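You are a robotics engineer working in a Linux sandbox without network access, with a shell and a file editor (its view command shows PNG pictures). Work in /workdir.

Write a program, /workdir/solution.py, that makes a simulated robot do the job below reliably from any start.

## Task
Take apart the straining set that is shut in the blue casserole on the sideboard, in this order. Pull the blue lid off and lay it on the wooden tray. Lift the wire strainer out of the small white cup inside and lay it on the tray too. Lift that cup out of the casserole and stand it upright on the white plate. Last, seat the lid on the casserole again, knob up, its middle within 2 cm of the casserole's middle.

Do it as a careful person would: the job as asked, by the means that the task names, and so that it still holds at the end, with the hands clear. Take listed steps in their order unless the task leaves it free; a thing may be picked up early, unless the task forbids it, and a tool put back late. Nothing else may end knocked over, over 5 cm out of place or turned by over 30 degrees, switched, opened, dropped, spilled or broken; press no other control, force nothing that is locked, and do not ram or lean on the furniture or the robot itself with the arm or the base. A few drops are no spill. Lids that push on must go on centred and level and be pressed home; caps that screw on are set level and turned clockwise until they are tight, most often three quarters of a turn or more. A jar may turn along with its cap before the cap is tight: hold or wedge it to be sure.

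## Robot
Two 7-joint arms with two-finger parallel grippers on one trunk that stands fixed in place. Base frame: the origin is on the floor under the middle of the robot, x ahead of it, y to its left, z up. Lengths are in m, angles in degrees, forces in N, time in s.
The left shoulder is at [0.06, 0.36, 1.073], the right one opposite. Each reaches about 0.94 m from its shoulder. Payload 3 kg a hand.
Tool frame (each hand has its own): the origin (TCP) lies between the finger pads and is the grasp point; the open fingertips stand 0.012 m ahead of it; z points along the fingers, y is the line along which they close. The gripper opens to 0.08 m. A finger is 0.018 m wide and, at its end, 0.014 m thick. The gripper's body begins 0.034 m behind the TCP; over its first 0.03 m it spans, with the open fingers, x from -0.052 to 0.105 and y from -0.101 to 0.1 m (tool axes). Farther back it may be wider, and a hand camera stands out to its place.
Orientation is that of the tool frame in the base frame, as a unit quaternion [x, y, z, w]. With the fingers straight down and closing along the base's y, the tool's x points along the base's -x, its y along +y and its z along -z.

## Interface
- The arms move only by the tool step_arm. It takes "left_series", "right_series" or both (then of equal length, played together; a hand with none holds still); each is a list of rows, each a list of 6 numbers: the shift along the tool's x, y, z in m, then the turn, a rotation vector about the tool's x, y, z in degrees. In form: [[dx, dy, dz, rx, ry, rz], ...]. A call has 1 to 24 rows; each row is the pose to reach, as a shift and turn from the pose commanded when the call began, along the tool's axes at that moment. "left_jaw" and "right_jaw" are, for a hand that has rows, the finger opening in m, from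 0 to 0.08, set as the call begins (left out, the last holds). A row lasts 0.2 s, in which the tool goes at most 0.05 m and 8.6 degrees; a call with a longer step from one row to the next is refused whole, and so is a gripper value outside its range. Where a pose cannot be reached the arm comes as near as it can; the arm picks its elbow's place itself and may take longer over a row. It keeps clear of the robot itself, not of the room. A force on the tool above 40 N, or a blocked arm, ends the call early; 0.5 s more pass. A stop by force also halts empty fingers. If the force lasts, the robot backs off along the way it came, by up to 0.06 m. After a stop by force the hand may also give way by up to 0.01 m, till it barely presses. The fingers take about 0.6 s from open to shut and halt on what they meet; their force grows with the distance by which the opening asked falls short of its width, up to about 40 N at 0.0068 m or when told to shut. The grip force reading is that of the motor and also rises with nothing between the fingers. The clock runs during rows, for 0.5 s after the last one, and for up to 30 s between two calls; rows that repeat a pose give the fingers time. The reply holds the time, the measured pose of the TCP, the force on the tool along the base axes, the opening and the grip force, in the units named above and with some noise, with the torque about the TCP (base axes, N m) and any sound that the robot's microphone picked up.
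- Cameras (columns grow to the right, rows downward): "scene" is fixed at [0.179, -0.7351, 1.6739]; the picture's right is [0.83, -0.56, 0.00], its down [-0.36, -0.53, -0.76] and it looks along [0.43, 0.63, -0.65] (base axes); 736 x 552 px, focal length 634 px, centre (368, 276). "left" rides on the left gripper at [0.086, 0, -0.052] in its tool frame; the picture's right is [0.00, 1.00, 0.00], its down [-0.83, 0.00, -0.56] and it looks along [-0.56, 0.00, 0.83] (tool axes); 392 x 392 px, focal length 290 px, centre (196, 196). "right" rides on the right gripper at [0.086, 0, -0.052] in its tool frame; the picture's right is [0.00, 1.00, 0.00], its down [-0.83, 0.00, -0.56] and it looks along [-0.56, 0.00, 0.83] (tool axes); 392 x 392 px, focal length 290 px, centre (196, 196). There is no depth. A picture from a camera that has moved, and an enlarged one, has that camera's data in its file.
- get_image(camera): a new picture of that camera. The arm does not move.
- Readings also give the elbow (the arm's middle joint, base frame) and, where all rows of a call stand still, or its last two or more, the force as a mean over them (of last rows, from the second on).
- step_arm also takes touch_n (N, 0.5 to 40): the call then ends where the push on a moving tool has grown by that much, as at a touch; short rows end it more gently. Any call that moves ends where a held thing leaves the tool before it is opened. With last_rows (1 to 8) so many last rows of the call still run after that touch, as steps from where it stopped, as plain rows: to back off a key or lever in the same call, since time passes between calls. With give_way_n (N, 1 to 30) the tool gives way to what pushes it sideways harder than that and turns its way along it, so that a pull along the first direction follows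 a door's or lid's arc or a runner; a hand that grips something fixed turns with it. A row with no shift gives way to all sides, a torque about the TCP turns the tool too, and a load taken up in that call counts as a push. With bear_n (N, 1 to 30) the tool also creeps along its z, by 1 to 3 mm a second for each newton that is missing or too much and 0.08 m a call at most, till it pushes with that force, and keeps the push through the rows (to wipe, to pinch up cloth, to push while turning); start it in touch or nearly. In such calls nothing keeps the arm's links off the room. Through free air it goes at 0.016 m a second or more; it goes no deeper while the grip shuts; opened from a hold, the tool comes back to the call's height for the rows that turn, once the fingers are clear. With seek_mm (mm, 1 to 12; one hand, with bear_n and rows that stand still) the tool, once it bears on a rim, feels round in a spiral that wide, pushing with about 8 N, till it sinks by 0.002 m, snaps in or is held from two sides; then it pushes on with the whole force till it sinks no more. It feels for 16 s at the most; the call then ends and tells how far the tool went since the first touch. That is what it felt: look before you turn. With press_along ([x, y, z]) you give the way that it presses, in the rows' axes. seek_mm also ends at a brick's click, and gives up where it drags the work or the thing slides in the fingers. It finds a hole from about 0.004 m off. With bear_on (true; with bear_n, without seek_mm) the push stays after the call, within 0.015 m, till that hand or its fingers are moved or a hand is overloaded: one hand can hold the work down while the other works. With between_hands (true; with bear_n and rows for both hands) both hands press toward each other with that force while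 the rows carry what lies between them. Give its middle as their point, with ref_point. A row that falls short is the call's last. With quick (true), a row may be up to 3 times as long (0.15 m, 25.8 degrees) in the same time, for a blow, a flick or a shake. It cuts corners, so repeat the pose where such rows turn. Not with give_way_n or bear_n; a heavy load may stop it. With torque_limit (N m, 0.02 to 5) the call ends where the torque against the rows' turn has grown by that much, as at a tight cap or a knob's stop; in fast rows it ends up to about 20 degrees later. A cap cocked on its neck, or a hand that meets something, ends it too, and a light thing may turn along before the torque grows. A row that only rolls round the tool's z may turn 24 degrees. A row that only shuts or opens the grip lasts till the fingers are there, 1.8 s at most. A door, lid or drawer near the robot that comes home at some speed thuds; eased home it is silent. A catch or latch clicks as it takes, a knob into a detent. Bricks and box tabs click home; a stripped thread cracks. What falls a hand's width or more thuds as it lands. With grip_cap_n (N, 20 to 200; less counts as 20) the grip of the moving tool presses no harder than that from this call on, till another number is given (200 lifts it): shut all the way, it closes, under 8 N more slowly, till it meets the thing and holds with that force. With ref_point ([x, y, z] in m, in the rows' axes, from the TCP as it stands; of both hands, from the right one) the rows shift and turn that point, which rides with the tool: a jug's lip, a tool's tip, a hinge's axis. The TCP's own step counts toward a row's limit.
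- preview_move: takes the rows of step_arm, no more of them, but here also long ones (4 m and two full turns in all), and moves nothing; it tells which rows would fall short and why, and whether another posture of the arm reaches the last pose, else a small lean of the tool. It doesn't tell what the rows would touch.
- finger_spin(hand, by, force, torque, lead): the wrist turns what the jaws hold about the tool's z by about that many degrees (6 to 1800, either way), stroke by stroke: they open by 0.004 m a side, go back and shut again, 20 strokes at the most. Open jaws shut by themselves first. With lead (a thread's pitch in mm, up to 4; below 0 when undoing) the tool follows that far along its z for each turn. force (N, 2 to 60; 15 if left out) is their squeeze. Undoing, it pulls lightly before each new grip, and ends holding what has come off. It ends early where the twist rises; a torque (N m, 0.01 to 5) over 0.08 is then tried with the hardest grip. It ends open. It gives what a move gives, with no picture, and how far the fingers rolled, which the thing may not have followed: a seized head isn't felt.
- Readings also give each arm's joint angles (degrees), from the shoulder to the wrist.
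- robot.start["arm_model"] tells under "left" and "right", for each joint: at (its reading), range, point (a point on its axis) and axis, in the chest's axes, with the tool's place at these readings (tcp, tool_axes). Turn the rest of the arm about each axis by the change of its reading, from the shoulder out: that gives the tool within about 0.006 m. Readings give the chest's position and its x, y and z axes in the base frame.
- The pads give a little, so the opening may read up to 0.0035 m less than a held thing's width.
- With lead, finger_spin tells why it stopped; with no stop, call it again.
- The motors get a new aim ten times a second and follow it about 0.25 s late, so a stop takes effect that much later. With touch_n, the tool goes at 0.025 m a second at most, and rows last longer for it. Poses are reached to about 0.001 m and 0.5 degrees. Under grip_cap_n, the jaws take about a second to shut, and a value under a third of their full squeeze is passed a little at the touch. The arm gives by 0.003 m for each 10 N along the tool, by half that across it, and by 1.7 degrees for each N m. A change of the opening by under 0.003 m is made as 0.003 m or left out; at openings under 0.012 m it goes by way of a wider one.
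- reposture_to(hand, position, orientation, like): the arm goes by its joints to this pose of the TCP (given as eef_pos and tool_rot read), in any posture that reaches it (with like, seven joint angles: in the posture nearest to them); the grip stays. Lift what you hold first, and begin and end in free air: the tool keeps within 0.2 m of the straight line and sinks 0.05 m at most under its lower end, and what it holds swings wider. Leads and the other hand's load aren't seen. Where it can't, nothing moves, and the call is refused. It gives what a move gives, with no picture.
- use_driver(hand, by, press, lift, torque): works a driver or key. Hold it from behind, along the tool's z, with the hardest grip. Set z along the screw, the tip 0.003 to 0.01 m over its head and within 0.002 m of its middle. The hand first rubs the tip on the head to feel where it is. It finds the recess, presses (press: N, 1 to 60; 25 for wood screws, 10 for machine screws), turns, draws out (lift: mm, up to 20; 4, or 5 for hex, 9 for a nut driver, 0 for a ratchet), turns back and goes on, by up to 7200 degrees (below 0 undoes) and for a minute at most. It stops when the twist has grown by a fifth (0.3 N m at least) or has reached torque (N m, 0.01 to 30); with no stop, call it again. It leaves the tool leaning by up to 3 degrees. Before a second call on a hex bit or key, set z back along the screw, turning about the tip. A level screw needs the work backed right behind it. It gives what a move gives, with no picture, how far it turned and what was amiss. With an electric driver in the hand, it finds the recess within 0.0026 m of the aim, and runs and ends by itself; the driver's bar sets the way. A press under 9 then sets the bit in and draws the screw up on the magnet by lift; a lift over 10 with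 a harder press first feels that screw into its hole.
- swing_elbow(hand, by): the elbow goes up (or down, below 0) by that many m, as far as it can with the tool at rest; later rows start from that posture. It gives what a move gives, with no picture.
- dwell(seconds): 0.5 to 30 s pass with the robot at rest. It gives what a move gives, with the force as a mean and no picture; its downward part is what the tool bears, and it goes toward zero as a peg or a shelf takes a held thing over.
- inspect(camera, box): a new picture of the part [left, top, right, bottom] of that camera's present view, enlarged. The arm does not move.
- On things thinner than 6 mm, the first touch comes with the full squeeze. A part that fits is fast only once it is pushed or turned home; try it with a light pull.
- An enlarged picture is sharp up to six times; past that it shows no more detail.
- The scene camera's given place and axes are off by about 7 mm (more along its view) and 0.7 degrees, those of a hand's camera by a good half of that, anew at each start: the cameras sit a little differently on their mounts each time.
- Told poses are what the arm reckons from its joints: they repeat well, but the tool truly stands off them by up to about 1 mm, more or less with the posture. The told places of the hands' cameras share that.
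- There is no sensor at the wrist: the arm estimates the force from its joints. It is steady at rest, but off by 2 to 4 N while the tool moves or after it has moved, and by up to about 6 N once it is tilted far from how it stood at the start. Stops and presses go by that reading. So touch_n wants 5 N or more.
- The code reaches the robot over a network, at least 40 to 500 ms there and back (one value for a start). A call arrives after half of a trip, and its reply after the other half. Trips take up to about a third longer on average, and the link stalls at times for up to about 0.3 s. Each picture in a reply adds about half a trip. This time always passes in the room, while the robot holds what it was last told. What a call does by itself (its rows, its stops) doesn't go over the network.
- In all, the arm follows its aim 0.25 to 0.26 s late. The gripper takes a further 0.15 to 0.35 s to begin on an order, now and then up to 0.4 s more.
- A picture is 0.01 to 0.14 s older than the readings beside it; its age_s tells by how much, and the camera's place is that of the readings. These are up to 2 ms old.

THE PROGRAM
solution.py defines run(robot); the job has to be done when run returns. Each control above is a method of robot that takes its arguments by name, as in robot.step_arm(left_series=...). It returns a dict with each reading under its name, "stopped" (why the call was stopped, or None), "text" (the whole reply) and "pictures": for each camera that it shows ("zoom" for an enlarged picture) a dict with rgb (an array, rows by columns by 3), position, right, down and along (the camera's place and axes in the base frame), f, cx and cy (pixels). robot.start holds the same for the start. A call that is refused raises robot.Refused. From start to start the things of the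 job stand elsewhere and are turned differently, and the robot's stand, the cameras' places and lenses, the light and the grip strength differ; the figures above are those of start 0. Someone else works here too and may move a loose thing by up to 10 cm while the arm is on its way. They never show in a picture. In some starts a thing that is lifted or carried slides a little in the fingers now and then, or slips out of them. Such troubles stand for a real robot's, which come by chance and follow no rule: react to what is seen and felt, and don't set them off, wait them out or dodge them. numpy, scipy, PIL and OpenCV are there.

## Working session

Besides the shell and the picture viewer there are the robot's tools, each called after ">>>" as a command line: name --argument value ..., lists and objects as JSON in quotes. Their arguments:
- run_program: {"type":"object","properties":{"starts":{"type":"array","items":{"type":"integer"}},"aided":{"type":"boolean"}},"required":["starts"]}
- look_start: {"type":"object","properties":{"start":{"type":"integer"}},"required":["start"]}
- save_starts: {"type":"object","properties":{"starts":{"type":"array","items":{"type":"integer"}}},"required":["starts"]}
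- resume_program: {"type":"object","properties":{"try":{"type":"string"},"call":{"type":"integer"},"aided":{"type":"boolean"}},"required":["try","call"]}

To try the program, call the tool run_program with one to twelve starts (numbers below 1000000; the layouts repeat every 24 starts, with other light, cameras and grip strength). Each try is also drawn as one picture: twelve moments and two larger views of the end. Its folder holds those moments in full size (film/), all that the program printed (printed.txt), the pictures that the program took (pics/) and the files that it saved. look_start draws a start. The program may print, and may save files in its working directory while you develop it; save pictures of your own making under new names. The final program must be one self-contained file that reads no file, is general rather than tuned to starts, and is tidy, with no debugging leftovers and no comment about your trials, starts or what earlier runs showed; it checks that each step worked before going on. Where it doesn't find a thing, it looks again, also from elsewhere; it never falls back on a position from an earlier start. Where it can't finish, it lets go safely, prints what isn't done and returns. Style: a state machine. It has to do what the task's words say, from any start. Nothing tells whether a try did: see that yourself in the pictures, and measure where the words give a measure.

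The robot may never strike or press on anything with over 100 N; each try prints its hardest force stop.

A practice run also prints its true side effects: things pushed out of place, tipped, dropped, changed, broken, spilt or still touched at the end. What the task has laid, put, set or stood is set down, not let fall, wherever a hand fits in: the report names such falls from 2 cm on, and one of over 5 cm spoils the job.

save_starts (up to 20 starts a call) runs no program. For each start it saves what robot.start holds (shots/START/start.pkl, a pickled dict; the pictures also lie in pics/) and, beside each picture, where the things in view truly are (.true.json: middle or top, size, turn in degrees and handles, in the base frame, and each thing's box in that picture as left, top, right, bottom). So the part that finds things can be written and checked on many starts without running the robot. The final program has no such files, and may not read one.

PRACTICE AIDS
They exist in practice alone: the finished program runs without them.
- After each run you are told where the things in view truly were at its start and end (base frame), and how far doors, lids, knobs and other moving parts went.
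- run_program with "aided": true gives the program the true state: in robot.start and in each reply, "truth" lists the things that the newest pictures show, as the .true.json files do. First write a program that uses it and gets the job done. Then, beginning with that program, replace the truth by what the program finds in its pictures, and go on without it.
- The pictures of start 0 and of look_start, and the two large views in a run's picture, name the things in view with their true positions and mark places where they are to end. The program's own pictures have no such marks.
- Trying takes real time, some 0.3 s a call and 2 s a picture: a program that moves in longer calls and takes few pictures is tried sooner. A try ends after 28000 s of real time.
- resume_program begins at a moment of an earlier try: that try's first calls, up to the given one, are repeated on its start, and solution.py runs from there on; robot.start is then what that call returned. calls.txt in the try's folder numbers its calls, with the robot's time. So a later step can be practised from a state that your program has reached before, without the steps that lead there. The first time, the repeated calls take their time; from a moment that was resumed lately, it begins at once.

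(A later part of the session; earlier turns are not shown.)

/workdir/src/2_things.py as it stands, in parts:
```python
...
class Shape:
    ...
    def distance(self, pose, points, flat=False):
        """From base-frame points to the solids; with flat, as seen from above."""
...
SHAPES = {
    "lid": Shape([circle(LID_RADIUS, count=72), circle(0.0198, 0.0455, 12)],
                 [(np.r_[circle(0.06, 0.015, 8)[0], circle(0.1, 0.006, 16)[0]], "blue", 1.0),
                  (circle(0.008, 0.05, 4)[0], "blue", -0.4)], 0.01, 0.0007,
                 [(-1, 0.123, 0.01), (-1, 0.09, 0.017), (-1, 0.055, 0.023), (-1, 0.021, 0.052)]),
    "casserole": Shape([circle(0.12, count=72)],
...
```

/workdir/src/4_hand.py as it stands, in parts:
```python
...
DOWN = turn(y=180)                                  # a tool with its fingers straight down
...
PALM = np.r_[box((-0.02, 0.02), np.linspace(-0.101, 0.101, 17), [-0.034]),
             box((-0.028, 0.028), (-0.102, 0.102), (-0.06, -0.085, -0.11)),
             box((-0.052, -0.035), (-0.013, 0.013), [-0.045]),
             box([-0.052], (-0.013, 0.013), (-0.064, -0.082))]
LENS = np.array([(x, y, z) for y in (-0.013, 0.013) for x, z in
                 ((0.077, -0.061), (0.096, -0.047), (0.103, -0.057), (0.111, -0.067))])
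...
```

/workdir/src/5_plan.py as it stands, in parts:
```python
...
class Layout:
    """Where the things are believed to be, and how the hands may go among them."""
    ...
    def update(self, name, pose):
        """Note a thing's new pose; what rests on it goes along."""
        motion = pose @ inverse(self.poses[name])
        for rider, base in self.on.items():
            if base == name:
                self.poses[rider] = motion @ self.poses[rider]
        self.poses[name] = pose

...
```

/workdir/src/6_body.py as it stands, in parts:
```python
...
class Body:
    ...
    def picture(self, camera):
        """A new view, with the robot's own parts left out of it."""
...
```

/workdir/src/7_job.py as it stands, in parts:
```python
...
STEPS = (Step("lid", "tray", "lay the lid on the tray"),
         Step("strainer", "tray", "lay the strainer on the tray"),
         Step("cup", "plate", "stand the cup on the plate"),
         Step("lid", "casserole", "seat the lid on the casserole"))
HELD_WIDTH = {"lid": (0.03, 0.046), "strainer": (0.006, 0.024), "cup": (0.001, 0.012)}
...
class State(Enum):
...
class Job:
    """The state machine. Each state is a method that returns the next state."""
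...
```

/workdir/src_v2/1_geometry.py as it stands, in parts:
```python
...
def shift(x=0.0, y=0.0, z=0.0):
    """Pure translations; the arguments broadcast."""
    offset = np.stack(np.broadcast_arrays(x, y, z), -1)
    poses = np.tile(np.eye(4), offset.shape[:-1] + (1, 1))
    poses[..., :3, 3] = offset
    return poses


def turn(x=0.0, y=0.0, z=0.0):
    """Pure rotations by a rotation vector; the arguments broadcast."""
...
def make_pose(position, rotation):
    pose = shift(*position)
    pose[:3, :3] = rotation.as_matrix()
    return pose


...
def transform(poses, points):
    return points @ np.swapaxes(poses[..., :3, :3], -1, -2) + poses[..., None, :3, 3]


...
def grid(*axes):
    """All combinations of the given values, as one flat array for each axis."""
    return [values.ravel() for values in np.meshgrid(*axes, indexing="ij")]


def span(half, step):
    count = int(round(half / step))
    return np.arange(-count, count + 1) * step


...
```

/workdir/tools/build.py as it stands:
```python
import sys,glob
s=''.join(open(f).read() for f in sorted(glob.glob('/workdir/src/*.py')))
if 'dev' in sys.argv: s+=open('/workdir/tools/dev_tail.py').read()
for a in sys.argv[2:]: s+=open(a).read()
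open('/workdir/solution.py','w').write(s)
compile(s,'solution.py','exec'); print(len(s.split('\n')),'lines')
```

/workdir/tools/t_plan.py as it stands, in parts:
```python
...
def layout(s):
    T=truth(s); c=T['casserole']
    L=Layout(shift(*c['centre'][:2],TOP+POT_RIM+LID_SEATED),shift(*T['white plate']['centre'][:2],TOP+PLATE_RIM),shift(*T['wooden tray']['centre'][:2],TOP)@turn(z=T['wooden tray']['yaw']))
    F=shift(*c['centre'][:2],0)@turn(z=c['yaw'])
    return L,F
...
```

```bash
cd /workdir && cat tools/lib.py tools/truth.py tools/showv.py tools/showloc.py tools/rep.py tools/short.sh tools/ed.py
```

```text
import glob,types,sys,pickle
def build(): return ''.join(open(f).read() for f in sorted(glob.glob('/workdir/src/*.py')))
S=types.ModuleType('S'); sys.modules['S']=S
exec(compile(build(),'S','exec'),S.__dict__)
import json,pickle
def truth(s):
    T={}
    for c in ('scene','left','right'):
        for t in json.load(open(f'/workdir/shots/{s}/pics/000_{c}.true.json'))['things']:
            T.setdefault(t['name'],t)
    return T
if __name__=='__main__':
    for s in range(28):
        T=truth(s)
        d=pickle.load(open(f'/workdir/shots/{s}/start.pkl','rb'))
        P=d['pictures']
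        print(s,'L',d['left_eef_pos'],'R',d['right_eef_pos'],'chest',d['chest position'],'cam',P['scene']['position'],P['scene']['f'],P['left']['f'])
        print('    ',' | '.join(f"{n[:9]} {t['centre']} {t['yaw']}" for n,t in sorted(T.items()) if n!='casserole lid'), T['casserole lid']['foot_top_z'],T['casserole']['foot_top_z'])
    print({(n,tuple(t['size'])) for s in range(40) for n,t in truth(s).items()})
"""showv.py run item... ; item = view index (with the last fit or stays record that used it) """
import sys; sys.path.insert(0,'/workdir/tools')
from showloc import *
ims=[]; size=480
for a in sys.argv[1:]:
    if '_start' in a: R=load(a); continue
    if a.isdigit(): size=int(a); continue
    name,i=a.split(':'); i=int(i)
    Ls=[L for L in R.get('stays',[])+R['locates'] if i in L['views'] and (L['name']==name or not name)]
    if Ls:
        L=Ls[0]; v=[v for v in views_of(R,L) if v.index==i][0]; items=[(name,L['pose'],(0,0,255))] if name else []
    else:
        d=R['views'][i]; v=View(d['camera'],d['picture'],{d['camera']:np.eye(4)}); items=[]
    im=draw(v,items,2)
    if v.camera=='scene' and Ls:
        c=v.pixels(transform(inverse(v.pose),place_of(L['pose'])[None]))[0]*2
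        x,y=int(np.clip(c[0]-392,0,im.shape[1]-784)),int(np.clip(c[1]-392,0,im.shape[0]-784)); im=im[y:y+784,x:x+784].copy()
    im=cv2.resize(im,(size,size),interpolation=cv2.INTER_AREA)
    cv2.putText(im,f'{name} {i} {v.camera}',(5,18),0,.6,(0,255,255),1); ims.append(im)
cv2.imwrite('/workdir/view/m.png',G(ims,min(len(ims),1500//size)))
"""showloc.py run idx... : draw locate records"""
import sys,pickle; sys.path.insert(0,'/workdir/tools')
from lib import S; from S import *
from draw import draw
from montage import grid as G
def load(run): return pickle.load(open(f'/workdir/runs/{run}/rec.pkl','rb'))
def views_of(R,L):
    V=[]
    for i,f in zip(L['views'],L['free']):
        d=R['views'][i]; v=View(d['camera'],d['picture'],dict(L['mounts']))
        v.free=np.unpackbits(f)[:v.free.size].reshape(v.free.shape).astype(np.float32); v.index=i; V.append(v)
    return V
if __name__=='__main__':
    ims=[]
    for a in sys.argv[1:]:
        if '_start' in a: R=load(a); continue
        name,first=a.split(':')
        L=[L for L in R['locates'] if L['name']==name and L['views'][0]==int(first)][-1]
        for v in views_of(R,L):
            k=2
            im=draw(v,[(name,L['pose'],(0,0,255))],k)
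            if v.camera=='scene':
                c=v.pixels(transform(inverse(v.pose),place_of(L['pose'])[None]))[0]*k
                x,y=int(np.clip(c[0]-392,0,im.shape[1]-784)),int(np.clip(c[1]-392,0,im.shape[0]-784)); im=im[y:y+784,x:x+784].copy()
            im=cv2.resize(im,(620,620),interpolation=cv2.INTER_AREA)
            cv2.putText(im,f'{name} {v.index} {v.camera}',(5,18),0,.6,(0,255,255),1); ims.append(im)
    cv2.imwrite('/workdir/view/m.png',G(ims,3))
"""rep.py NNN : a compact report of a dev run"""
import sys,glob,re,os
for d in sorted(glob.glob('/workdir/runs/%s_start*'%sys.argv[1]),key=lambda d:int(d.split('start')[1])):
    if not os.path.isdir(d) or not os.path.exists(d+'/log.txt'): continue
    L=open(d+'/log.txt').read().split('\n'); step=''; st=''; out=[]; stays=[]; held=[]; t=0
    for l in L:
        if l.startswith('=='):
            w=l.split(); st=w[1]; t=w[-1]; step=(w[4]+'>'+w[-2]) if len(w)>5 else ''
        elif l.startswith('!!'): out.append('%s %s %s: %s'%(t,st,step,re.sub(r'the commanded pose.*|Trouble\(|the |hand ','',l.split(' ',3)[3])[:100]))
        elif l.startswith('  MOVED'): out.append('%s %s %s: %s'%(t,st,step,l.strip()))
        elif l.startswith('  STAYS'):
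            m=re.search(r'STAYS (\w+) views \[(\d+).* sup (\S+) seen (\S+) drift (\S+)',l)
            if float(m[4])>=.25 and float(m[3])<.7: stays.append('%s:%s %s/%s'%(m[1],m[2],m[3],m[4]))
        elif l.startswith('  HELD'):
            n=l.split()[1]; v=[float(x) for x in re.findall(r'-?\d+\.?\d*',l)]
            th,tr,tilt=v[:3],v[6:9],v[11]
            if n!='strainer':
                dz={'lid':.0205,'cup':-.023}[n]; e=[1e3*(tr[0]-th[0]),1e3*(tr[1]-th[1]),1e3*(tr[2]-th[2]-dz)]
                if max(map(abs,e))>2.9 or tilt>5: held.append('%s %s %.0f,%.0f,%.0f tilt %.0f'%(st[:3],n,*e,tilt))
        elif 'Traceback' in l: out.append('CRASH')
    print(d.split('/')[-1],t,L[-2][:40] if L[-2].startswith('MB') else 'UNFINISHED', '| low:',*stays,'| held:',*held)
    for o in out: print('    ',o)
#!/bin/bash
grep -v "get_image" $1/log.txt | sed -e "s/{'sliding': True}/slide/; s/() //; s/{} //; s/ J6,7//; s/'//g" | cut -c1-${2:-250}
def sub(p,old,new):
    p='/workdir/'+p; s=open(p).read(); assert s.count(old)==1,(p,old,s.count(old)); open(p,'w').write(s.replace(old,new))
def between(p,a,b,new):
    p='/workdir/'+p; s=open(p).read(); i=s.index(a); j=s.index(b,i) if b else len(s); open(p,'w').write(s[:i]+new+s[j:])
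```

```bash
cd /workdir && tools/short.sh runs/011_start11 230 | awk '/LOOK lay the strainer/{f=1} f' | head -50; ls runs/011_start9/pics | sed -n '80,140p' | grep png | tr '\n' ' '
```

```text
== LOOK lay the strainer on the tray t=164
  #90 t170.0 right rows 16 pos [0.5156, -0.1579, 1.0729] F [1.2, 0.1, 0.1] T [0.01, 0.16, 0.02] w 0.0755 g 0 [66.3, 46.2] 
  #92 t173.5 right rows 8 pos [0.5097, -0.2006, 1.0719] F [0.4, -0.3, 0.1] T [0.08, 0.08, 0.01] w 0.0755 g 0 [69.1, -3.9] 
  #94 t176.3 right rows 8 pos [0.5407, -0.2339, 1.0715] F [1.1, 0.6, 0.2] T [-0.1, 0.1, -0.02] w 0.0755 g 0 [65.3, -52.5] 
  LOCATE strainer views [39, 40, 41] r 0.12 -> ok [0.5128 -0.2080 0.9048 | 83.1 23.5 -3.9] score 1.10 sup 0.79 seen 3.00 true [0.519, -0.164, 0.884] [0.845, 0.923] tilt 9 err -6.2 -44.0 3.6s
  LOCATE casserole views [39, 40, 41] r 0.12 slide -> ok [0.5590 -0.1830 0.9310 | 0.0 0.0 0.0] score 0.74 sup 0.97 seen 2.82 true [0.56, -0.183, 0.876] [0.82, 0.931] tilt 0 err -1.0 0.0 0.3s
  LOCATE plate views [39, 40, 41] r 0.12 slide -> ok [0.5185 0.0847 0.8400 | 0.0 0.0 0.0] score 1.22 sup 0.62 seen 1.20 true [0.52, 0.087, 0.83] [0.82, 0.841] tilt 0 err -1.5 -2.3 0.2s
  LOCATE cup views [39, 40, 41] r 0.12 slide -> ok [0.5131 -0.1827 0.8720 | 0.0 0.0 0.0] score 0.52 sup 0.67 seen 3.00 true [0.515, -0.183, 0.849] [0.826, 0.872] tilt 0 err -1.9 0.3 0.3s
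!! TROUBLE look Trouble(no hand has room or reach to lay the strainer on the tray)
== RECOVER lay the strainer on the tray t=176
== LOOK lay the strainer on the tray t=176
  #96 t186.2 right rows 20 pos [0.4944, -0.5888, 1.249] F [1.1, 0.3, 0.2] T [-0.03, 0.19, 0.02] w 0.0755 g 0 [92.8, 37.0] 
  #98 t189.2 right rows 9 pos [0.3896, -0.7252, 1.248] F [0.8, -0.4, -0.4] T [0.11, 0.23, -0.04] w 0.0755 g 0 [92.9, -38.2] 
  LOCATE tray views [42, 43] r 0.12 -> ok [0.5588 -0.7487 0.8200 | 103.5 0.0 0.0] score 2.15 sup 1.00 seen 1.00 true [0.559, -0.748, 0.851] [0.82, 0.882] tilt 0 err -0.2 -0.7 0.4s
  LOCATE lid views [42, 43] r 0.12 slide -> ok [0.5672 -0.7864 0.8383 | 0.0 0.1 0.2] score 1.75 sup 1.00 seen 2.00 true [0.568, -0.786, 0.859] [0.829, 0.889] tilt 0 err -0.8 -0.4 0.2s
  #100 t194.0 right rows 15 pos [0.4693, -0.1801, 1.1014] F [1.0, 0.2, -0.3] T [0.03, 0.09, -0.08] w 0.0755 g 0 [74.3, 36.2] 
  #102 t196.9 right rows 8 pos [0.463, -0.2254, 1.1011] F [0.0, 0.9, 0.3] T [0.05, 0.09, -0.12] w 0.0755 g 0 [74.4, -11.8] 
  #104 t199.7 right rows 8 pos [0.4936, -0.2567, 1.1011] F [1.3, 0.9, -0.2] T [-0.14, 0.02, -0.06] w 0.0755 g 0 [69.2, -59.1] 
  LOCATE strainer views [44, 45, 46] r 0.12 -> ok [0.5124 -0.2080 0.9052 | 83.4 23.7 -3.1] score 1.08 sup 0.87 seen 3.00 true [0.519, -0.164, 0.884] [0.845, 0.923] tilt 9 err -6.6 -44.0 3.6s
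  LOCATE casserole views [44, 45, 46] r 0.12 slide -> ok [0.5592 -0.1829 0.9310 | 0.0 0.0 0.0] score 0.71 sup 0.95 seen 2.75 true [0.56, -0.183, 0.876] [0.82, 0.931] tilt 0 err -0.8 0.1 0.3s
  LOCATE plate views [44, 45, 46] r 0.12 slide -> ok [0.5179 0.0846 0.8400 | 0.0 0.0 0.0] score 1.34 sup 0.69 seen 1.30 true [0.52, 0.087, 0.83] [0.82, 0.841] tilt 0 err -2.1 -2.4 0.3s
  LOCATE cup views [44, 45, 46] r 0.12 slide -> ok [0.5131 -0.1827 0.8720 | 0.0 0.0 0.0] score 0.45 sup 0.65 seen 3.00 true [0.515, -0.183, 0.849] [0.826, 0.872] tilt 0 err -1.9 0.3 0.3s
  plan right cost 22.8 hold [0.0580 0.0000 0.0030 | 177.6 5.5 155.9] grasp [0.5184 -0.1540 0.8846 | -98.8 -18.1 159.9] release [0.5794 -0.5669 0.8619 | -148.6 -1.4 160.1] rest [0.5312 -0.5990 0.8660 | 33.5 7.0 -4.0]
== GRASP lay the strainer on the tray t=200
  #106 t207.4 right rows 5 {right_jaw: 0.032} pos [0.4935, -0.2566, 1.1013] F [1.2, 0.7, -0.1] T [-0.11, 0.0, -0.06] w 0.0315 g 0 [69.2, -58.9] 
  #107 t209.1 right rows 4 pos [0.5187, -0.1532, 1.0042] F [1.1, -0.8, -1.4] T [0.05, 0.17, -0.14] w 0.0315 g 0 [85.2, -45.2] 
  STAYS strainer views [47] thought [0.5124 -0.2080 0.9052 | 83.4 23.7 -3.1] sup 0.78 seen 0.98 drift 2.2
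  LOCATE strainer views [47] r 0.12 slide -> ok [0.5130 -0.2089 0.9052 | 83.7 23.7 -3.0] score 1.09 sup 0.80 seen 0.98 true [0.519, -0.164, 0.884] [0.845, 0.923] tilt 9 err -6.0 -44.9 0.2s
  #109 t214.7 right rows 21 {touch_n: 7.0} pos [0.5242, -0.1567, 0.9039] F [1.2, -0.7, -1.5] T [0.12, 0.17, -0.16] w 0.0315 g 0 [74.3, -40.9] 
  #110 t217.1 right rows 11 {touch_n: 7.0} pos [0.5216, -0.1551, 0.895] F [0.2, -1.2, -1.4] T [0.11, 0.03, -0.13] w 0.0315 g 0 [73.2, -40.4] STOP row 8 (right hand): the force on the tool changed by as much as 
  #111 t219.0 right rows 6 {touch_n: 7.0} pos [0.518, -0.1547, 0.8861] F [0.7, -2.3, 2.0] T [0.15, 0.06, -0.17] w 0.0314 g 0 [71.8, -39.7] 
  STAYS strainer views [48] thought [0.5124 -0.2080 0.9052 | 83.4 23.7 -3.1] sup 0.94 seen 0.53 drift 5.4
  LOCATE strainer views [48] r 0.12 slide -> ok [0.5165 -0.2069 0.9052 | 82.9 23.7 -3.3] score 1.15 sup 0.88 seen 0.55 true [0.522, -0.164, 0.884] [0.845, 0.923] tilt 9 err -5.5 -42.9 0.1s
  #113 t221.8 right rows 5 {right_jaw: 0.0} pos [0.5181, -0.1539, 0.8851] F [0.5, -0.3, -0.8] T [0.08, 0.16, -0.17] w 0.0030 g 37 [72.4, -39.8] 
!! TROUBLE grasp Trouble(the strainer is not in the fingers)
== RECOVER lay the strainer on the tray t=222
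  #114 dwell {seconds: 0.6}
  #115 t224.5 right rows 3 pos [0.5243, -0.1565, 0.9041] F [1.0, -1.2, -2.0] T [0.23, 0.28, -0.28] w 0.0030 g 37 [74.8, -40.9] 
  #116 t226.5 right rows 5 pos [0.524, -0.1559, 1.0054] F [0.9, 0.0, -1.5] T [-0.03, 0.23, -0.15] w 0.0030 g 37 [85.9, -44.9] 
== LOOK lay the strainer on the tray t=226
  #117 t229.2 right rows 5 {right_jaw: 0.08} pos [0.524, -0.1558, 1.0052] F [0.8, 0.2, -1.4] T [-0.06, 0.25, -0.13] w 0.0800 g 0 [85.9, -44.9] 
     extra {heard: thud}
     text [heard: thud]
  #118 t234.4 right rows 22 pos [0.4964, -0.59, 1.2481] F [1.8, 1.3, -0.2] T [-0.24, 0.16, -0.08] w 0.0800 g 0 [93.0, 37.1] 
  #120 t237.4 right rows 9 pos [0.3907, -0.727, 1.2465] F [1.8, 0.6, -1.3] T [-0.03, 0.23, 0.05] w 0.0800 g 0 [93.1, -38.8] 
  LOCATE tray views [49, 50] r 0.12 -> ok [0.5589 -0.7485 0.8200 | 103.5 0.0 0.0] score 2.15 sup 0.99 seen 1.00 true [0.559, -0.748, 0.851] [0.82, 0.882] tilt 0 err -0.1 -0.5 0.4s
  LOCATE lid views [49, 50] r 0.12 slide -> ok [0.5673 -0.7863 0.8383 | 0.1 0.1 0.2] score 1.75 sup 1.00 seen 2.00 true [0.568, -0.786, 0.859] [0.829, 0.889] tilt 0 err -0.7 -0.3 0.2s
  #122 t242.3 right rows 15 pos [0.4675, -0.1802, 1.0993] F [1.4, 0.8, -0.2] T [-0.03, 0.09, 0.07] w 0.0800 g 0 [74.3, 35.7] 
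  #124 t245.2 right rows 8 pos [0.4624, -0.225, 1.1011] F [1.0, -0.3, -0.7] T [0.09, 0.01, -0.08] w 0.0800 g 0 [74.4, -12.4] 
  #126 t248.0 right rows 8 pos [0.4939, -0.2569, 1.1019] F [0.0, 0.8, 0.2] T [-0.08, 0.1, -0.07] w 0.0800 g 0 [69.4, -59.6] 
097_right.png 100_right.png 102_right.png 104_right.png 107_right.png 109_right.png 113_right.png 123_right.png 125_right.png 127_right.png 130_right.png 132_right.png 135_right.png 137_right.png 139_right.png 141_right.png 144_right.png 146_right.png 149_right.png 151_right.png 153_right.png 155_right.png 158_right.png 160_right.png 162_right.png 164_right.png 166_right.png 169_right.png 171_right.png 173_right.png 175_right.png 
```

```bash
cd /workdir && python3 tools/showv.py 700 011_start11 :40 :47 :48 :45 && echo ok
```

```text
ok
```

View /workdir/view/m.png

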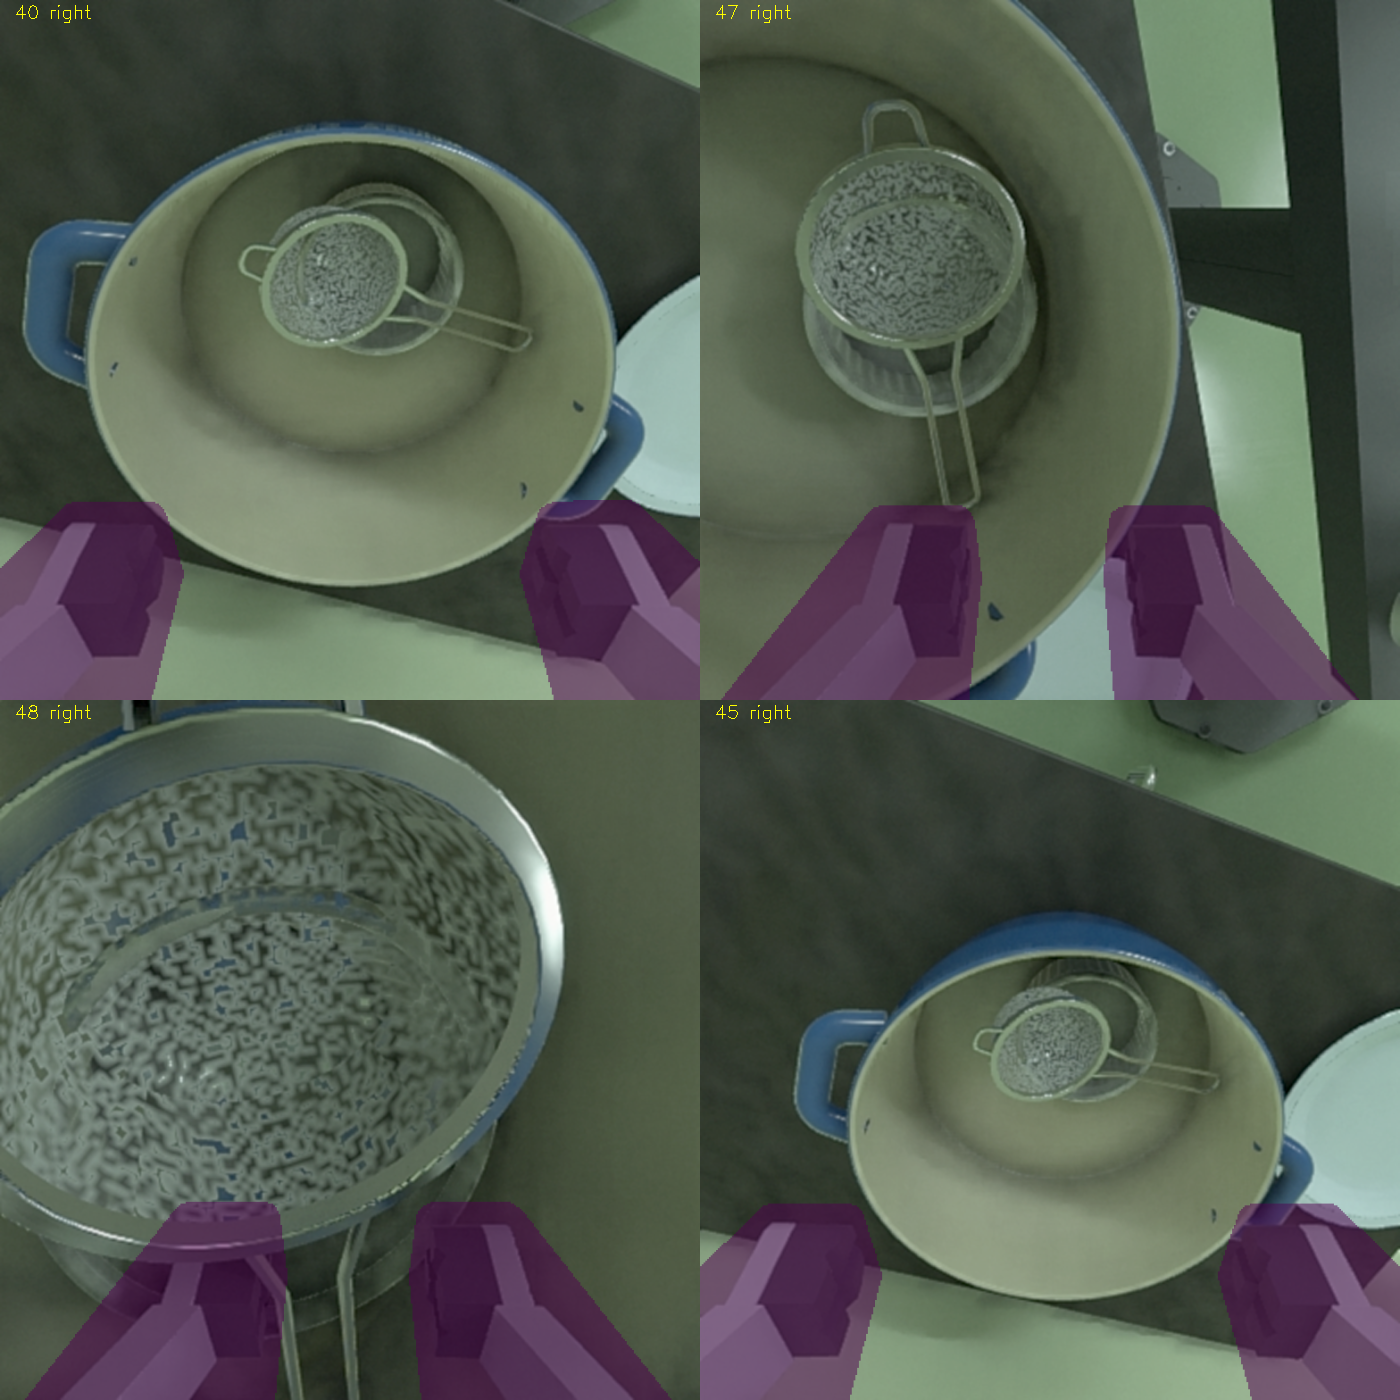

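```bash
cd /workdir && tools/short.sh runs/011_start9 700 | grep -E "mounts|layout" ; tools/short.sh runs/011_start9 230 | awk '/LOOK lay the strainer/{f=1} f' | head -12; sed -n '84,95p' runs/011_start9/calls.txt | cut -c1-150; python3 tools/t_plan.py 0 1 2 3 4 5 9 11 strainer
```

```text
  mounts {scene: [-0.0022 0.0134 0.0095 | -0.3 -0.1 0.3], left: [-0.0037 0.0004 0.0072 | 0.1 -0.1 0.2], right: [-0.0002 -0.0044 -0.0017 | -0.5 0.7 -0.5]}
  layout {lid: [0.6100 -0.1415 0.9335 | 0.0 0.0 0.0], casserole: [0.6100 -0.1415 0.9310 | 0.0 0.0 0.0], plate: [0.5059 0.3278 0.8400 | 0.0 0.0 0.0], tray: [0.6392 -0.5906 0.8200 | 82.7 0.0 0.0], cup: [0.6100 -0.1415 0.8755 | 0.0 0.0 0.0], strainer: [0.6100 -0.1415 0.8755 | 0.0 0.0 0.0]} {lid: casserole, cup: casserole, strainer: casserole}
  layout {lid: [0.6307 -0.6488 0.8371 | 44.9 -0.1 -0.2], casserole: [0.6104 -0.1422 0.9310 | 0.0 0.0 0.0], plate: [0.5059 0.3278 0.8400 | 0.0 0.0 0.0], tray: [0.6390 -0.5899 0.8200 | 82.8 0.0 0.0], cup: [0.6104 -0.1422 0.8755 | 0.0 0.0 0.0], strainer: [0.6104 -0.1422 0.8755 | 0.0 0.0 0.0]} {lid: tray, cup: casserole, strainer: casserole}
== LOOK lay the strainer on the tray t=140
  #86 t144.2 right rows 14 pos [0.5665, -0.1179, 1.071] F [-1.0, 0.4, -0.7] T [-0.03, -0.14, -0.26] w 0.0763 g 0 [67.6, 52.2] 
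  #88 t147.2 right rows 8 pos [0.5612, -0.1601, 1.0727] F [2.7, 0.0, 0.1] T [0.1, 0.15, -0.23] w 0.0763 g 0 [71.1, 1.6] 
  #90 t149.4 right rows 8 pos [0.5944, -0.193, 1.0716] F [-0.1, 0.7, -2.2] T [-0.02, -0.05, -0.09] w 0.0763 g 0 [67.9, -48.5] 
  LOCATE strainer views [39, 40, 41] r 0.12 -> ok [0.5632 -0.1648 0.9025 | 81.7 24.0 -6.9] score 0.91 sup 0.82 seen 3.00 true [0.57, -0.122, 0.884] [0.845, 0.923] tilt 9 err -6.8 -42.8 3.5s
  LOCATE casserole views [39, 40, 41] r 0.12 slide -> ok [0.6100 -0.1410 0.9310 | 0.0 0.0 0.0] score 0.70 sup 0.96 seen 2.78 true [0.61, -0.141, 0.876] [0.82, 0.931] tilt 0 err 0.0 -0.0 0.3s
  LOCATE cup views [39, 40, 41] r 0.12 slide -> ok [0.5649 -0.1404 0.8720 | 0.0 0.0 0.0] score 0.48 sup 0.69 seen 3.00 true [0.565, -0.141, 0.849] [0.826, 0.872] tilt 0 err -0.1 0.6 0.2s
  plan right cost 14.7 hold [0.0580 0.0000 0.0030 | 173.6 10.2 147.4] grasp [0.5706 -0.1111 0.8816 | -103.5 -13.0 156.5] release [0.7179 -0.4202 0.8619 | 177.2 3.6 152.2] rest [0.6600 -0.4232 0.8660 | 2.8 7.0 -4.0]
== GRASP lay the strainer on the tray t=149
  #92 t156.2 right rows 5 {right_jaw: 0.032} pos [0.5943, -0.1927, 1.0716] F [0.0, 0.8, -2.2] T [-0.02, -0.04, -0.14] w 0.0319 g 0 [67.8, -48.3] 
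  #93 t157.8 right rows 4 pos [0.5708, -0.111, 1.0051] F [1.0, 0.5, -2.3] T [-0.21, 0.06, -0.23] w 0.0319 g 0 [89.1, -42.3] 
  STAYS strainer views [42] thought [0.5632 -0.1648 0.9025 | 81.7 24.0 -6.9] sup 0.70 seen 1.00 drift 2.1
84 139.5 s step_arm
85 139.5 s get_image
86 144.2 s step_arm
87 144.2 s get_image
88 147.2 s step_arm
89 147.2 s get_image
90 149.4 s step_arm
91 149.5 s get_image
92 156.2 s step_arm
93 157.8 s step_arm
94 157.8 s get_image
95 163.0 s step_arm
 0 strainer right 3.1 [ln 16 tw  -85 sp  65 b  9 f  7 rm  36] [ln 19 tw  -42 sp  30 b  7 f  9 rm 136] path sp  19 s 0.058 z [ 0.31  0.33 -0.89] x -1.0 rest [ 7. -4.] 1.1s
 1 strainer right 3.0 [ln 16 tw  -70 sp 105 b  9 f  7 rm  46] [ln 22 tw -135 sp  72 b 13 f 10 rm  10] path sp  54 s 0.058 z [ 0.31  0.33 -0.89] x -1.0 rest [ 7. -0.] 0.8s
 2 strainer right 3.0 [ln 16 tw  -68 sp  55 b  9 f  7 rm  47] [ln 19 tw -108 sp  93 b 14 f 12 rm  -2] path sp  50 s 0.058 z [ 0.31  0.33 -0.89] x -1.0 rest [ 7. -4.] 0.5s
 3 strainer right 3.0 [ln 16 tw  -64 sp  74 b  9 f  7 rm  23] [ln 19 tw -153 sp  62 b 14 f 12 rm  19] path sp  45 s 0.058 z [ 0.31  0.33 -0.89] x -1.0 rest [ 7. -4.] 0.6s
 4 strainer right 2.4 [ln 20 tw  -52 sp  44 b 13 f  8 rm 110] [ln 24 tw  -69 sp  82 b 17 f  3 rm  22] path sp  48 s 0.058 z [ 0.31  0.39 -0.87] x -1.0 rest [13.  0.] 0.6s
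 5 strainer right 3.1 [ln 16 tw  -90 sp 109 b  9 f  7 rm 120] [ln 19 tw   82 sp  41 b 13 f  8 rm  57] path sp  35 s 0.058 z [ 0.31  0.33 -0.89] x -1.0 rest [ 7. -4.] 1.7s
 9 strainer right 2.3 [ln 20 tw  -63 sp 106 b 13 f  8 rm  26] [ln 26 tw  -37 sp  58 b 19 f  8 rm  51] path sp  83 s 0.058 z [ 0.31  0.39 -0.87] x -1.0 rest [ 7. -0.] 0.6s
11 strainer right 3.0 [ln 16 tw  -65 sp  86 b  9 f  7 rm  23] [ln 19 tw  -67 sp  52 b  7 f  9 rm 178] path sp  88 s 0.058 z [ 0.31  0.33 -0.89] x -1.0 rest [ 7. -4.] 0.7s
242.348 MB
```

```bash
cd /workdir && cat > tools/mkresume.py <<'EOF'
"""mkresume.py RUN done [extra.py]: /tmp/resume.py sets the job up as it stood after `done` steps of that run"""
import sys,re
run,done=sys.argv[1],int(sys.argv[2])
L=open(f'/workdir/runs/{run}/log.txt').read().split('\n')
def poses(l): return {n:[float(x) for x in v.replace('|',' ').split()] for n,v in re.findall(r"'(\w+)': '\[([^\]]*)\]'",l)}
m=poses([l for l in L if l.startswith('  mounts')][-1]); l=[l for l in L if l.startswith('  layout')][done]
on=l[l.rindex('{'):]
open('/tmp/resume.py','w').write(f'''
def _P(v): return make_pose(v[:3], Rotation.from_euler("ZYX", v[3:], degrees=True))
def _survey(self):
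    self.body.mounts.update({{c: _P(v) for c, v in {m}.items()}})
    P = {{n: _P(v) for n, v in {poses(l)}.items()}}
    self.layout = Layout(P["lid"], P["plate"], P["tray"]); self.layout.poses = P; self.layout.on = {on}
    self.calibrated = True; self.todo = list(STEPS[{done}:])
    return State.LOOK
Job.survey = _survey
''')
EOF
python3 tools/mkresume.py 011_start9 1
cat > /tmp/probe.py <<'EOF'
_grips = grips
def grips(name):
    if name != "strainer": return _grips(name)
    at, way, tilt, roll = grid(np.arange(45, 316, 15), (-90, 90), span(36, 6), span(24, 4))
    holds = turn(z=at) @ shift(0.0325, 0, -0.003) @ turn(z=way) @ turn(x=roll) @ DOWN @ turn(y=tilt)
    fits = SHAPES[name].distance(np.eye(4), transform(holds, np.r_[PALM, LENS])).min(-1) > 0.004
    return holds[fits], ((tilt / 40) ** 2 + (roll / 16) ** 2)[fits]
HELD_WIDTH["strainer"] = (0.0005, 0.03)
_check = Job.check
def _check2(self):
    _check(self); return State.DONE
Job.check = _check2
MOST_TROUBLES = 1
EOF
python3 tools/build.py dev /tmp/resume.py /tmp/probe.py
```

```text
1530 lines
```

>>> resume_program --try "011_start9" --call 85 --aided true

```text
start 9: the program ran to its end; ended at 174 s after 16 calls; force stops 0; side effects: none; picture: runs/012_start9/film.png
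truly, at the start (base frame, m): casserole lid middle [0.61, -0.141, 0.954], turned -90.0 degrees; wooden tray middle [0.638, -0.591, 0.851], turned -98.0 degrees; white plate middle [0.508, 0.33, 0.83], turned 84.0 degrees; casserole middle [0.61, -0.141, 0.876], turned -90.0 degrees
truly, at the end (base frame, m): casserole lid middle [0.631, -0.648, 0.859], turned -105.0 degrees; wooden tray middle [0.638, -0.591, 0.851], turned -98.0 degrees; tea strainer middle [0.57, -0.122, 0.884], turned -98.0 degrees; ramekin middle [0.565, -0.141, 0.849], turned -90.0 degrees; white plate middle [0.508, 0.33, 0.83], turned 84.0 degrees; casserole middle [0.61, -0.141, 0.876], turned -90.0 degrees
Not done: lay the strainer on the tray; stand the cup on the plate; seat the lid on the casserole. Last trouble: the strainer has been moved.
2 troubles
```

```bash
cd /workdir && tools/short.sh runs/012_start9 260
```

```text
== LOOK lay the strainer on the tray t=140
  #1 t143.8 right rows 14 pos [0.5669, -0.1175, 1.0709] F [-0.9, -0.9, 0.1] T [0.11, -0.16, -0.04] w 0.0763 g 0 [67.9, 52.6] 
  #3 t146.1 right rows 8 pos [0.5617, -0.1618, 1.0722] F [0.0, 1.1, 0.3] T [-0.1, -0.06, -0.08] w 0.0763 g 0 [70.5, 1.0] 
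  #5 t149.1 right rows 8 pos [0.5938, -0.1908, 1.0708] F [-0.3, -0.1, 1.1] T [-0.01, -0.17, 0.02] w 0.0763 g 0 [67.9, -47.9] 
  LOCATE strainer views [0, 1, 2] r 0.12 -> ok [0.5644 -0.1650 0.9012 | 82.6 23.3 -4.9] score 0.88 sup 0.78 seen 3.00 true [0.57, -0.122, 0.884] [0.845, 0.923] tilt 9 err -5.6 -43.0 3.5s
  LOCATE casserole views [0, 1, 2] r 0.12 slide -> ok [0.6103 -0.1408 0.9310 | 0.0 0.0 0.0] score 0.72 sup 0.95 seen 2.79 true [0.61, -0.141, 0.876] [0.82, 0.931] tilt 0 err 0.3 0.2 0.3s
  LOCATE cup views [0, 1, 2] r 0.12 slide -> ok [0.5648 -0.1403 0.8720 | 0.0 0.0 0.0] score 0.47 sup 0.74 seen 3.00 true [0.565, -0.141, 0.849] [0.826, 0.872] tilt 0 err -0.2 0.7 0.3s
  plan right cost 0.1 hold [-0.0325 0.0000 -0.0030 | 90.0 -6.0 180.0] grasp [0.5606 -0.1958 0.9114 | 172.2 -1.0 -156.7] release [0.5465 -0.4863 0.8704 | 121.4 -5.8 -166.9] rest [0.5737 -0.4688 0.8660 | 32.8 13.0 0.0]
== GRASP lay the strainer on the tray t=149
  #7 t157.0 right rows 5 {right_jaw: 0.032} pos [0.5938, -0.1909, 1.0707] F [-0.3, 0.0, 1.2] T [-0.03, -0.17, -0.02] w 0.0319 g 0 [67.9, -47.9] 
  #8 t159.9 right rows 12 pos [0.5602, -0.1959, 1.0051] F [0.2, 0.2, 1.9] T [0.31, -0.15, -0.01] w 0.0319 g 0 [71.1, 44.4] 
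  STAYS strainer views [3] thought [0.5644 -0.1650 0.9012 | 82.6 23.3 -4.9] sup 0.82 seen 0.57 drift 2.6
  LOCATE strainer views [3] r 0.12 slide -> ok [0.5626 -0.1665 0.9012 | 81.5 23.2 -5.4] score 0.90 sup 0.82 seen 0.57 true [0.57, -0.122, 0.884] [0.845, 0.923] tilt 9 err -7.4 -44.5 0.1s
  #10 t163.9 right rows 16 {touch_n: 7.0} pos [0.5612, -0.1874, 0.9301] F [-1.6, 1.1, -1.0] T [-0.06, -0.18, 0.02] w 0.0319 g 0 [63.8, 50.1] 
  #11 t166.7 right rows 11 {touch_n: 7.0} pos [0.5609, -0.1962, 0.9116] F [-2.5, 1.4, -0.3] T [0.02, -0.27, 0.1] w 0.0319 g 0 [60.8, 50.5] 
  STAYS strainer views [4] thought [0.5644 -0.1650 0.9012 | 82.6 23.3 -4.9] sup 0.71 seen 0.28 drift 3.7
  LOCATE strainer views [4] r 0.12 slide -> ok [0.5607 -0.1640 0.9012 | 86.7 23.6 -3.3] score 0.71 sup 0.81 seen 0.27 true [0.57, -0.122, 0.884] [0.845, 0.923] tilt 9 err -9.3 -42.0 0.1s
  MOVED strainer
!! TROUBLE grasp Trouble(the strainer has been moved)
== FINISH lay the strainer on the tray t=167
  #13 t168.5 left rows 5 pos [0.3142, 0.3355, 1.2492] F [1.3, -0.3, 1.8] T [0.22, 0.05, -0.05] w 0.0800 g 0 [85.5, -13.4] 
  #14 t169.5 right rows 2 pos [0.5611, -0.1884, 0.9302] F [-1.6, 2.1, -1.4] T [-0.16, -0.29, 0.04] w 0.0319 g 0 [63.2, 49.6] 
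  #15 t170.7 right rows 3 pos [0.561, -0.1882, 1.0051] F [-0.3, -0.4, -1.2] T [-0.05, -0.2, -0.07] w 0.0319 g 0 [71.1, 44.8] 
  #16 t174.0 right rows 10 pos [0.316, -0.3355, 1.2497] F [1.0, 0.4, 1.2] T [0.01, 0.02, 0.01] w 0.0319 g 0 [83.1, -35.7] 
MB 347.944 cpu 6.64586924
```

```bash
cd /workdir && sed -i 's/np.arange(45, 316, 15)/(60, 75, 90, 105, 120, 240, 255, 270, 285, 300)/' /tmp/probe.py && cat >> /tmp/probe.py <<'EOF'
Job.check_place = lambda self, name, cameras: [self.body.picture(c) for c in cameras]
EOF
python3 tools/build.py dev /tmp/resume.py /tmp/probe.py
```

```text
1531 lines
```

>>> resume_program --try "011_start9" --call 85 --aided true

```text
start 9: the program ran to its end; ended at 204 s after 39 calls; force stops 0; side effects: none; picture: runs/013_start9/film.png
truly, at the start (base frame, m): casserole lid middle [0.61, -0.141, 0.954], turned -90.0 degrees; wooden tray middle [0.638, -0.591, 0.851], turned -98.0 degrees; white plate middle [0.508, 0.33, 0.83], turned 84.0 degrees; casserole middle [0.61, -0.141, 0.876], turned -90.0 degrees
truly, at the end (base frame, m): casserole lid middle [0.631, -0.648, 0.859], turned -105.0 degrees; wooden tray middle [0.638, -0.591, 0.851], turned -98.0 degrees; tea strainer middle [0.702, -0.454, 0.853], turned 153.0 degrees; ramekin middle [0.565, -0.145, 0.849], turned -87.0 degrees; white plate middle [0.508, 0.33, 0.83], turned 84.0 degrees; casserole middle [0.61, -0.141, 0.876], turned -90.0 degrees
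```

```bash
cd /workdir && tools/short.sh runs/013_start9 240 | tail -n +8
```

```text
  plan right cost 1.0 hold [0.0084 -0.0314 -0.0030 | -167.6 17.8 171.6] grasp [0.5961 -0.1613 0.8981 | -84.1 -6.1 171.7] release [0.6514 -0.4625 0.8612 | 164.7 5.1 168.8] rest [0.6591 -0.4312 0.8660 | -27.2 13.0 0.0]
== GRASP lay the strainer on the tray t=149
  #7 t156.0 right rows 5 {right_jaw: 0.032} pos [0.5938, -0.1922, 1.0714] F [-2.1, 0.4, -0.1] T [-0.03, -0.33, 0.0] w 0.0319 g 0 [68.2, -48.3] 
  #8 t157.4 right rows 4 pos [0.5956, -0.1614, 1.0048] F [0.2, -0.8, 0.2] T [0.27, 0.05, -0.1] w 0.0319 g 0 [68.0, -66.7] 
  #10 t161.6 right rows 18 {touch_n: 7.0} pos [0.5994, -0.1608, 0.9177] F [-1.2, -1.7, 0.0] T [0.19, -0.13, -0.06] w 0.0319 g 0 [57.7, -62.4] 
  #11 t164.2 right rows 10 {touch_n: 7.0} pos [0.5959, -0.1624, 0.8984] F [-1.1, 1.8, -0.6] T [-0.06, -0.09, -0.03] w 0.0319 g 0 [55.3, -62.0] 
  #13 t166.5 right rows 5 {right_jaw: 0.0} pos [0.5964, -0.1614, 0.9008] F [-1.7, 1.2, 4.0] T [0.05, -0.19, -0.21] w 0.0056 g 30 [56.5, -62.2] 
  #14 t169.2 right rows 11 pos [0.5951, -0.1612, 1.0032] F [-0.4, 1.7, -2.0] T [-0.12, -0.12, -0.04] w 0.0053 g 30 [67.5, -66.4] 
== CARRY lay the strainer on the tray t=169
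  #15 t173.2 right rows 17 pos [0.6514, -0.4627, 1.0053] F [0.1, 1.6, -0.5] T [-0.13, -0.01, -0.1] w 0.0053 g 30 [47.2, -4.9] 
  HELD strainer thought [0.6590 -0.4313 1.0100 | -27.1 12.8 -0.2] true [0.699, -0.454, 0.996] [0.964, 1.028] 5 154.0
  STAYS tray views [5, 6, 7] thought [0.6390 -0.5899 0.8200 | 82.8 0.0 0.0] sup 0.81 seen 0.94 drift 6.3
  LOCATE tray views [5, 6, 7] r 0.12 slide -> ok [0.6377 -0.5936 0.8200 | 82.6 0.0 0.0] score 1.54 sup 0.81 seen 0.92 true [0.638, -0.591, 0.851] [0.82, 0.882] tilt 0 err -0.3 -2.6 0.5s
  STAYS lid views [5, 6, 7] thought [0.6307 -0.6488 0.8371 | 44.9 -0.1 -0.2] sup 0.92 seen 1.56 drift 3.7
  LOCATE lid views [5, 6, 7] r 0.12 slide -> ok [0.6322 -0.6482 0.8371 | 44.9 -0.1 -0.2] score 1.10 sup 0.89 seen 1.56 true [0.631, -0.648, 0.859] [0.829, 0.889] tilt 0 err 1.2 -0.2 0.3s
== SET_DOWN lay the strainer on the tray t=173
  #19 t179.8 right rows 24 {touch_n: 7.0} pos [0.6511, -0.4654, 0.8863] F [0.9, -1.0, -0.2] T [0.2, 0.09, 0.0] w 0.0053 g 30 [32.1, -6.8] 
  #20 t180.8 right rows 2 {touch_n: 7.0} pos [0.65, -0.4666, 0.8805] F [-0.1, -0.1, -1.4] T [0.05, -0.07, -0.13] w 0.0053 g 30 [31.7, -7.5] 
  #21 t183.6 right rows 10 {touch_n: 7.0} pos [0.6517, -0.4635, 0.8644] F [-1.6, 0.0, -0.3] T [0.05, -0.15, -0.08] w 0.0053 g 29 [30.2, -6.7] STOP row 10 (right hand): the force on the tool changed by as much as
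  #22 t184.5 right rows 2 {touch_n: 7.0} pos [0.6514, -0.4631, 0.8643] F [-2.1, -1.6, 4.8] T [0.19, -0.22, -0.19] w 0.0053 g 30 [30.2, -7.4] 
  #23 t185.5 right rows 2 {touch_n: 7.0} pos [0.6514, -0.4632, 0.8639] F [-3.8, -2.8, 11.7] T [0.29, -0.04, 0.0] w 0.0053 g 30 [29.8, -7.3] 
  #24 t186.4 right rows 2 {touch_n: 7.0} pos [0.6514, -0.4637, 0.8633] F [-2.9, -3.4, 13.3] T [0.32, -0.05, 0.02] w 0.0056 g 31 [29.8, -6.5] 
  #25 t187.7 right rows 2 {touch_n: 7.0} pos [0.6523, -0.463, 0.8623] F [-3.8, -3.3, 15.7] T [0.28, -0.23, -0.12] w 0.0056 g 30 [29.5, -7.3] 
  HELD strainer thought [0.6599 -0.4316 0.8672 | -27.1 12.8 0.1] true [0.701, -0.454, 0.853] [0.827, 0.88] 2 152.0
  STAYS tray views [8, 9, 10] thought [0.6390 -0.5899 0.8200 | 82.8 0.0 0.0] sup 0.75 seen 0.67 drift 5.7
  LOCATE tray views [8, 9, 10] r 0.12 slide -> ok [0.6382 -0.5919 0.8200 | 82.6 0.0 0.0] score 1.49 sup 0.76 seen 0.67 true [0.638, -0.591, 0.851] [0.82, 0.882] tilt 0 err 0.2 -0.9 0.5s
  STAYS lid views [8, 9, 10] thought [0.6307 -0.6488 0.8371 | 44.9 -0.1 -0.2] sup 0.96 seen 0.56 drift 2.2
  LOCATE lid views [8, 9, 10] r 0.12 slide -> ok [0.6296 -0.6401 0.8371 | 44.9 -0.1 -0.2] score 0.86 sup 0.78 seen 0.58 true [0.631, -0.648, 0.859] [0.829, 0.889] tilt 0 err -1.4 7.9 0.3s
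  #29 t191.8 right rows 5 {right_jaw: 0.032} pos [0.6525, -0.4627, 0.8638] F [-1.3, 0.7, -0.6] T [0.08, -0.14, 0.0] w 0.0325 g 0 [29.7, -7.3] 
  #30 t192.8 right rows 2 pos [0.6496, -0.4639, 0.8728] F [-0.6, 0.1, 0.1] T [0.13, -0.28, 0.01] w 0.0325 g 0 [31.0, -6.6] 
  #31 t193.7 right rows 2 pos [0.6522, -0.4657, 0.8837] F [-0.2, 1.7, 0.5] T [-0.03, -0.05, -0.25] w 0.0325 g 0 [32.1, -7.4] 
  #32 t195.3 right rows 5 pos [0.6528, -0.4666, 1.0042] F [-1.3, 1.9, -1.0] T [-0.05, -0.22, -0.05] w 0.0325 g 0 [47.3, -5.3] 
== CHECK lay the strainer on the tray t=195
  #33 t197.7 right rows 5 {right_jaw: 0.08} pos [0.6524, -0.4663, 1.0047] F [-1.3, 1.8, -0.8] T [0.03, -0.16, -0.08] w 0.0797 g 0 [47.4, -5.3] 
  #34 t199.7 right rows 7 pos [0.6314, -0.388, 1.0635] F [0.6, 0.4, -0.2] T [0.02, 0.05, -0.16] w 0.0797 g 0 [67.3, 51.4] 
  #36 t201.9 right rows 8 pos [0.6077, -0.4247, 1.0628] F [1.0, 1.2, -0.1] T [0.03, 0.03, -0.11] w 0.0797 g 0 [69.8, 0.8] 
  #38 t204.2 right rows 8 pos [0.6218, -0.4675, 1.0638] F [-2.1, 0.8, 0.0] T [0.02, -0.15, -0.12] w 0.0797 g 0 [67.9, -48.8] 
  LOCATE strainer views [11, 12, 13] r 0.12 -> ok [0.6636 -0.4338 0.8626 | -26.8 13.5 -177.9] score 0.82 sup 0.81 seen 3.00 true [0.702, -0.454, 0.853] [0.827, 0.878] tilt 3 err -38.4 20.2 3.2s
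  LOCATE lid views [11, 12, 13] r 0.12 slide -> ok [0.6320 -0.6482 0.8371 | 44.9 -0.1 -0.2] score 1.42 sup 0.99 seen 1.29 true [0.631, -0.648, 0.859] [0.829, 0.889] tilt 0 err 1.0 -0.2 0.3s
  layout {lid: [0.6307 -0.6488 0.8371 | 44.9 -0.1 -0.2], casserole: [0.6104 -0.1422 0.9310 | 0.0 0.0 0.0], plate: [0.5059 0.3278 0.8400 | 0.0 0.0 0.0], tray: [0.6390 -0.5899 0.8200 | 82.8 0.0 0.0], cup: [0.5649 -0.1407 0.8720 | 0.0 0.0 0.0]
MB 252.34 cpu 11.696895487
```

```bash
cd /workdir && for d in runs/00[5-9]_start* runs/013_start*; do [ -f $d/log.txt ] && grep "HELD strainer" $d/log.txt | python3 -c "
import sys,re,numpy as np
from scipy.spatial.transform import Rotation as R
o=[]
for l in sys.stdin:
    v=[float(x) for x in re.findall(r'-?\d+\.?\d*',l)]
    r=R.from_euler('ZYX',v[3:6],degrees=True)
    e=r.inv().apply(np.array(v[6:9])-v[:3])*1e3
    o.append('%.0f,%.0f,%.0f t%.0f'%(*e,v[11]))
print('$d',*o,sep=' | ')"; done; grep -l "not in the fingers" runs/0*/log.txt
```

```text
runs/006_start1
runs/006_start20
runs/006_start4
runs/007_start1 | 47,1,0 t7 | 48,1,-0 t7
runs/007_start20 | 48,3,-1 t13 | 45,1,0 t17 | 46,-0,0 t17
runs/007_start3 | 49,2,-2 t5 | 48,1,-3 t5
runs/007_start4 | 47,-0,3 t6
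runs/008_start20 | 48,1,-1 t16 | 47,1,-1 t17
runs/008_start4 | 46,-0,4 t4 | 45,-0,4 t5
runs/008_start5 | 50,1,-1 t9 | 49,2,-2 t9
runs/008_start6 | 47,1,0 t16 | 48,1,1 t16
runs/008_start7 | 47,1,1 t10 | 48,1,1 t10
runs/008_start8 | 46,2,1 t14 | 46,1,1 t14
runs/013_start9 | 48,-2,-3 t5 | 49,-1,-3 t2
runs/006_start1/log.txt
runs/011_start11/log.txt
runs/011_start12/log.txt
```

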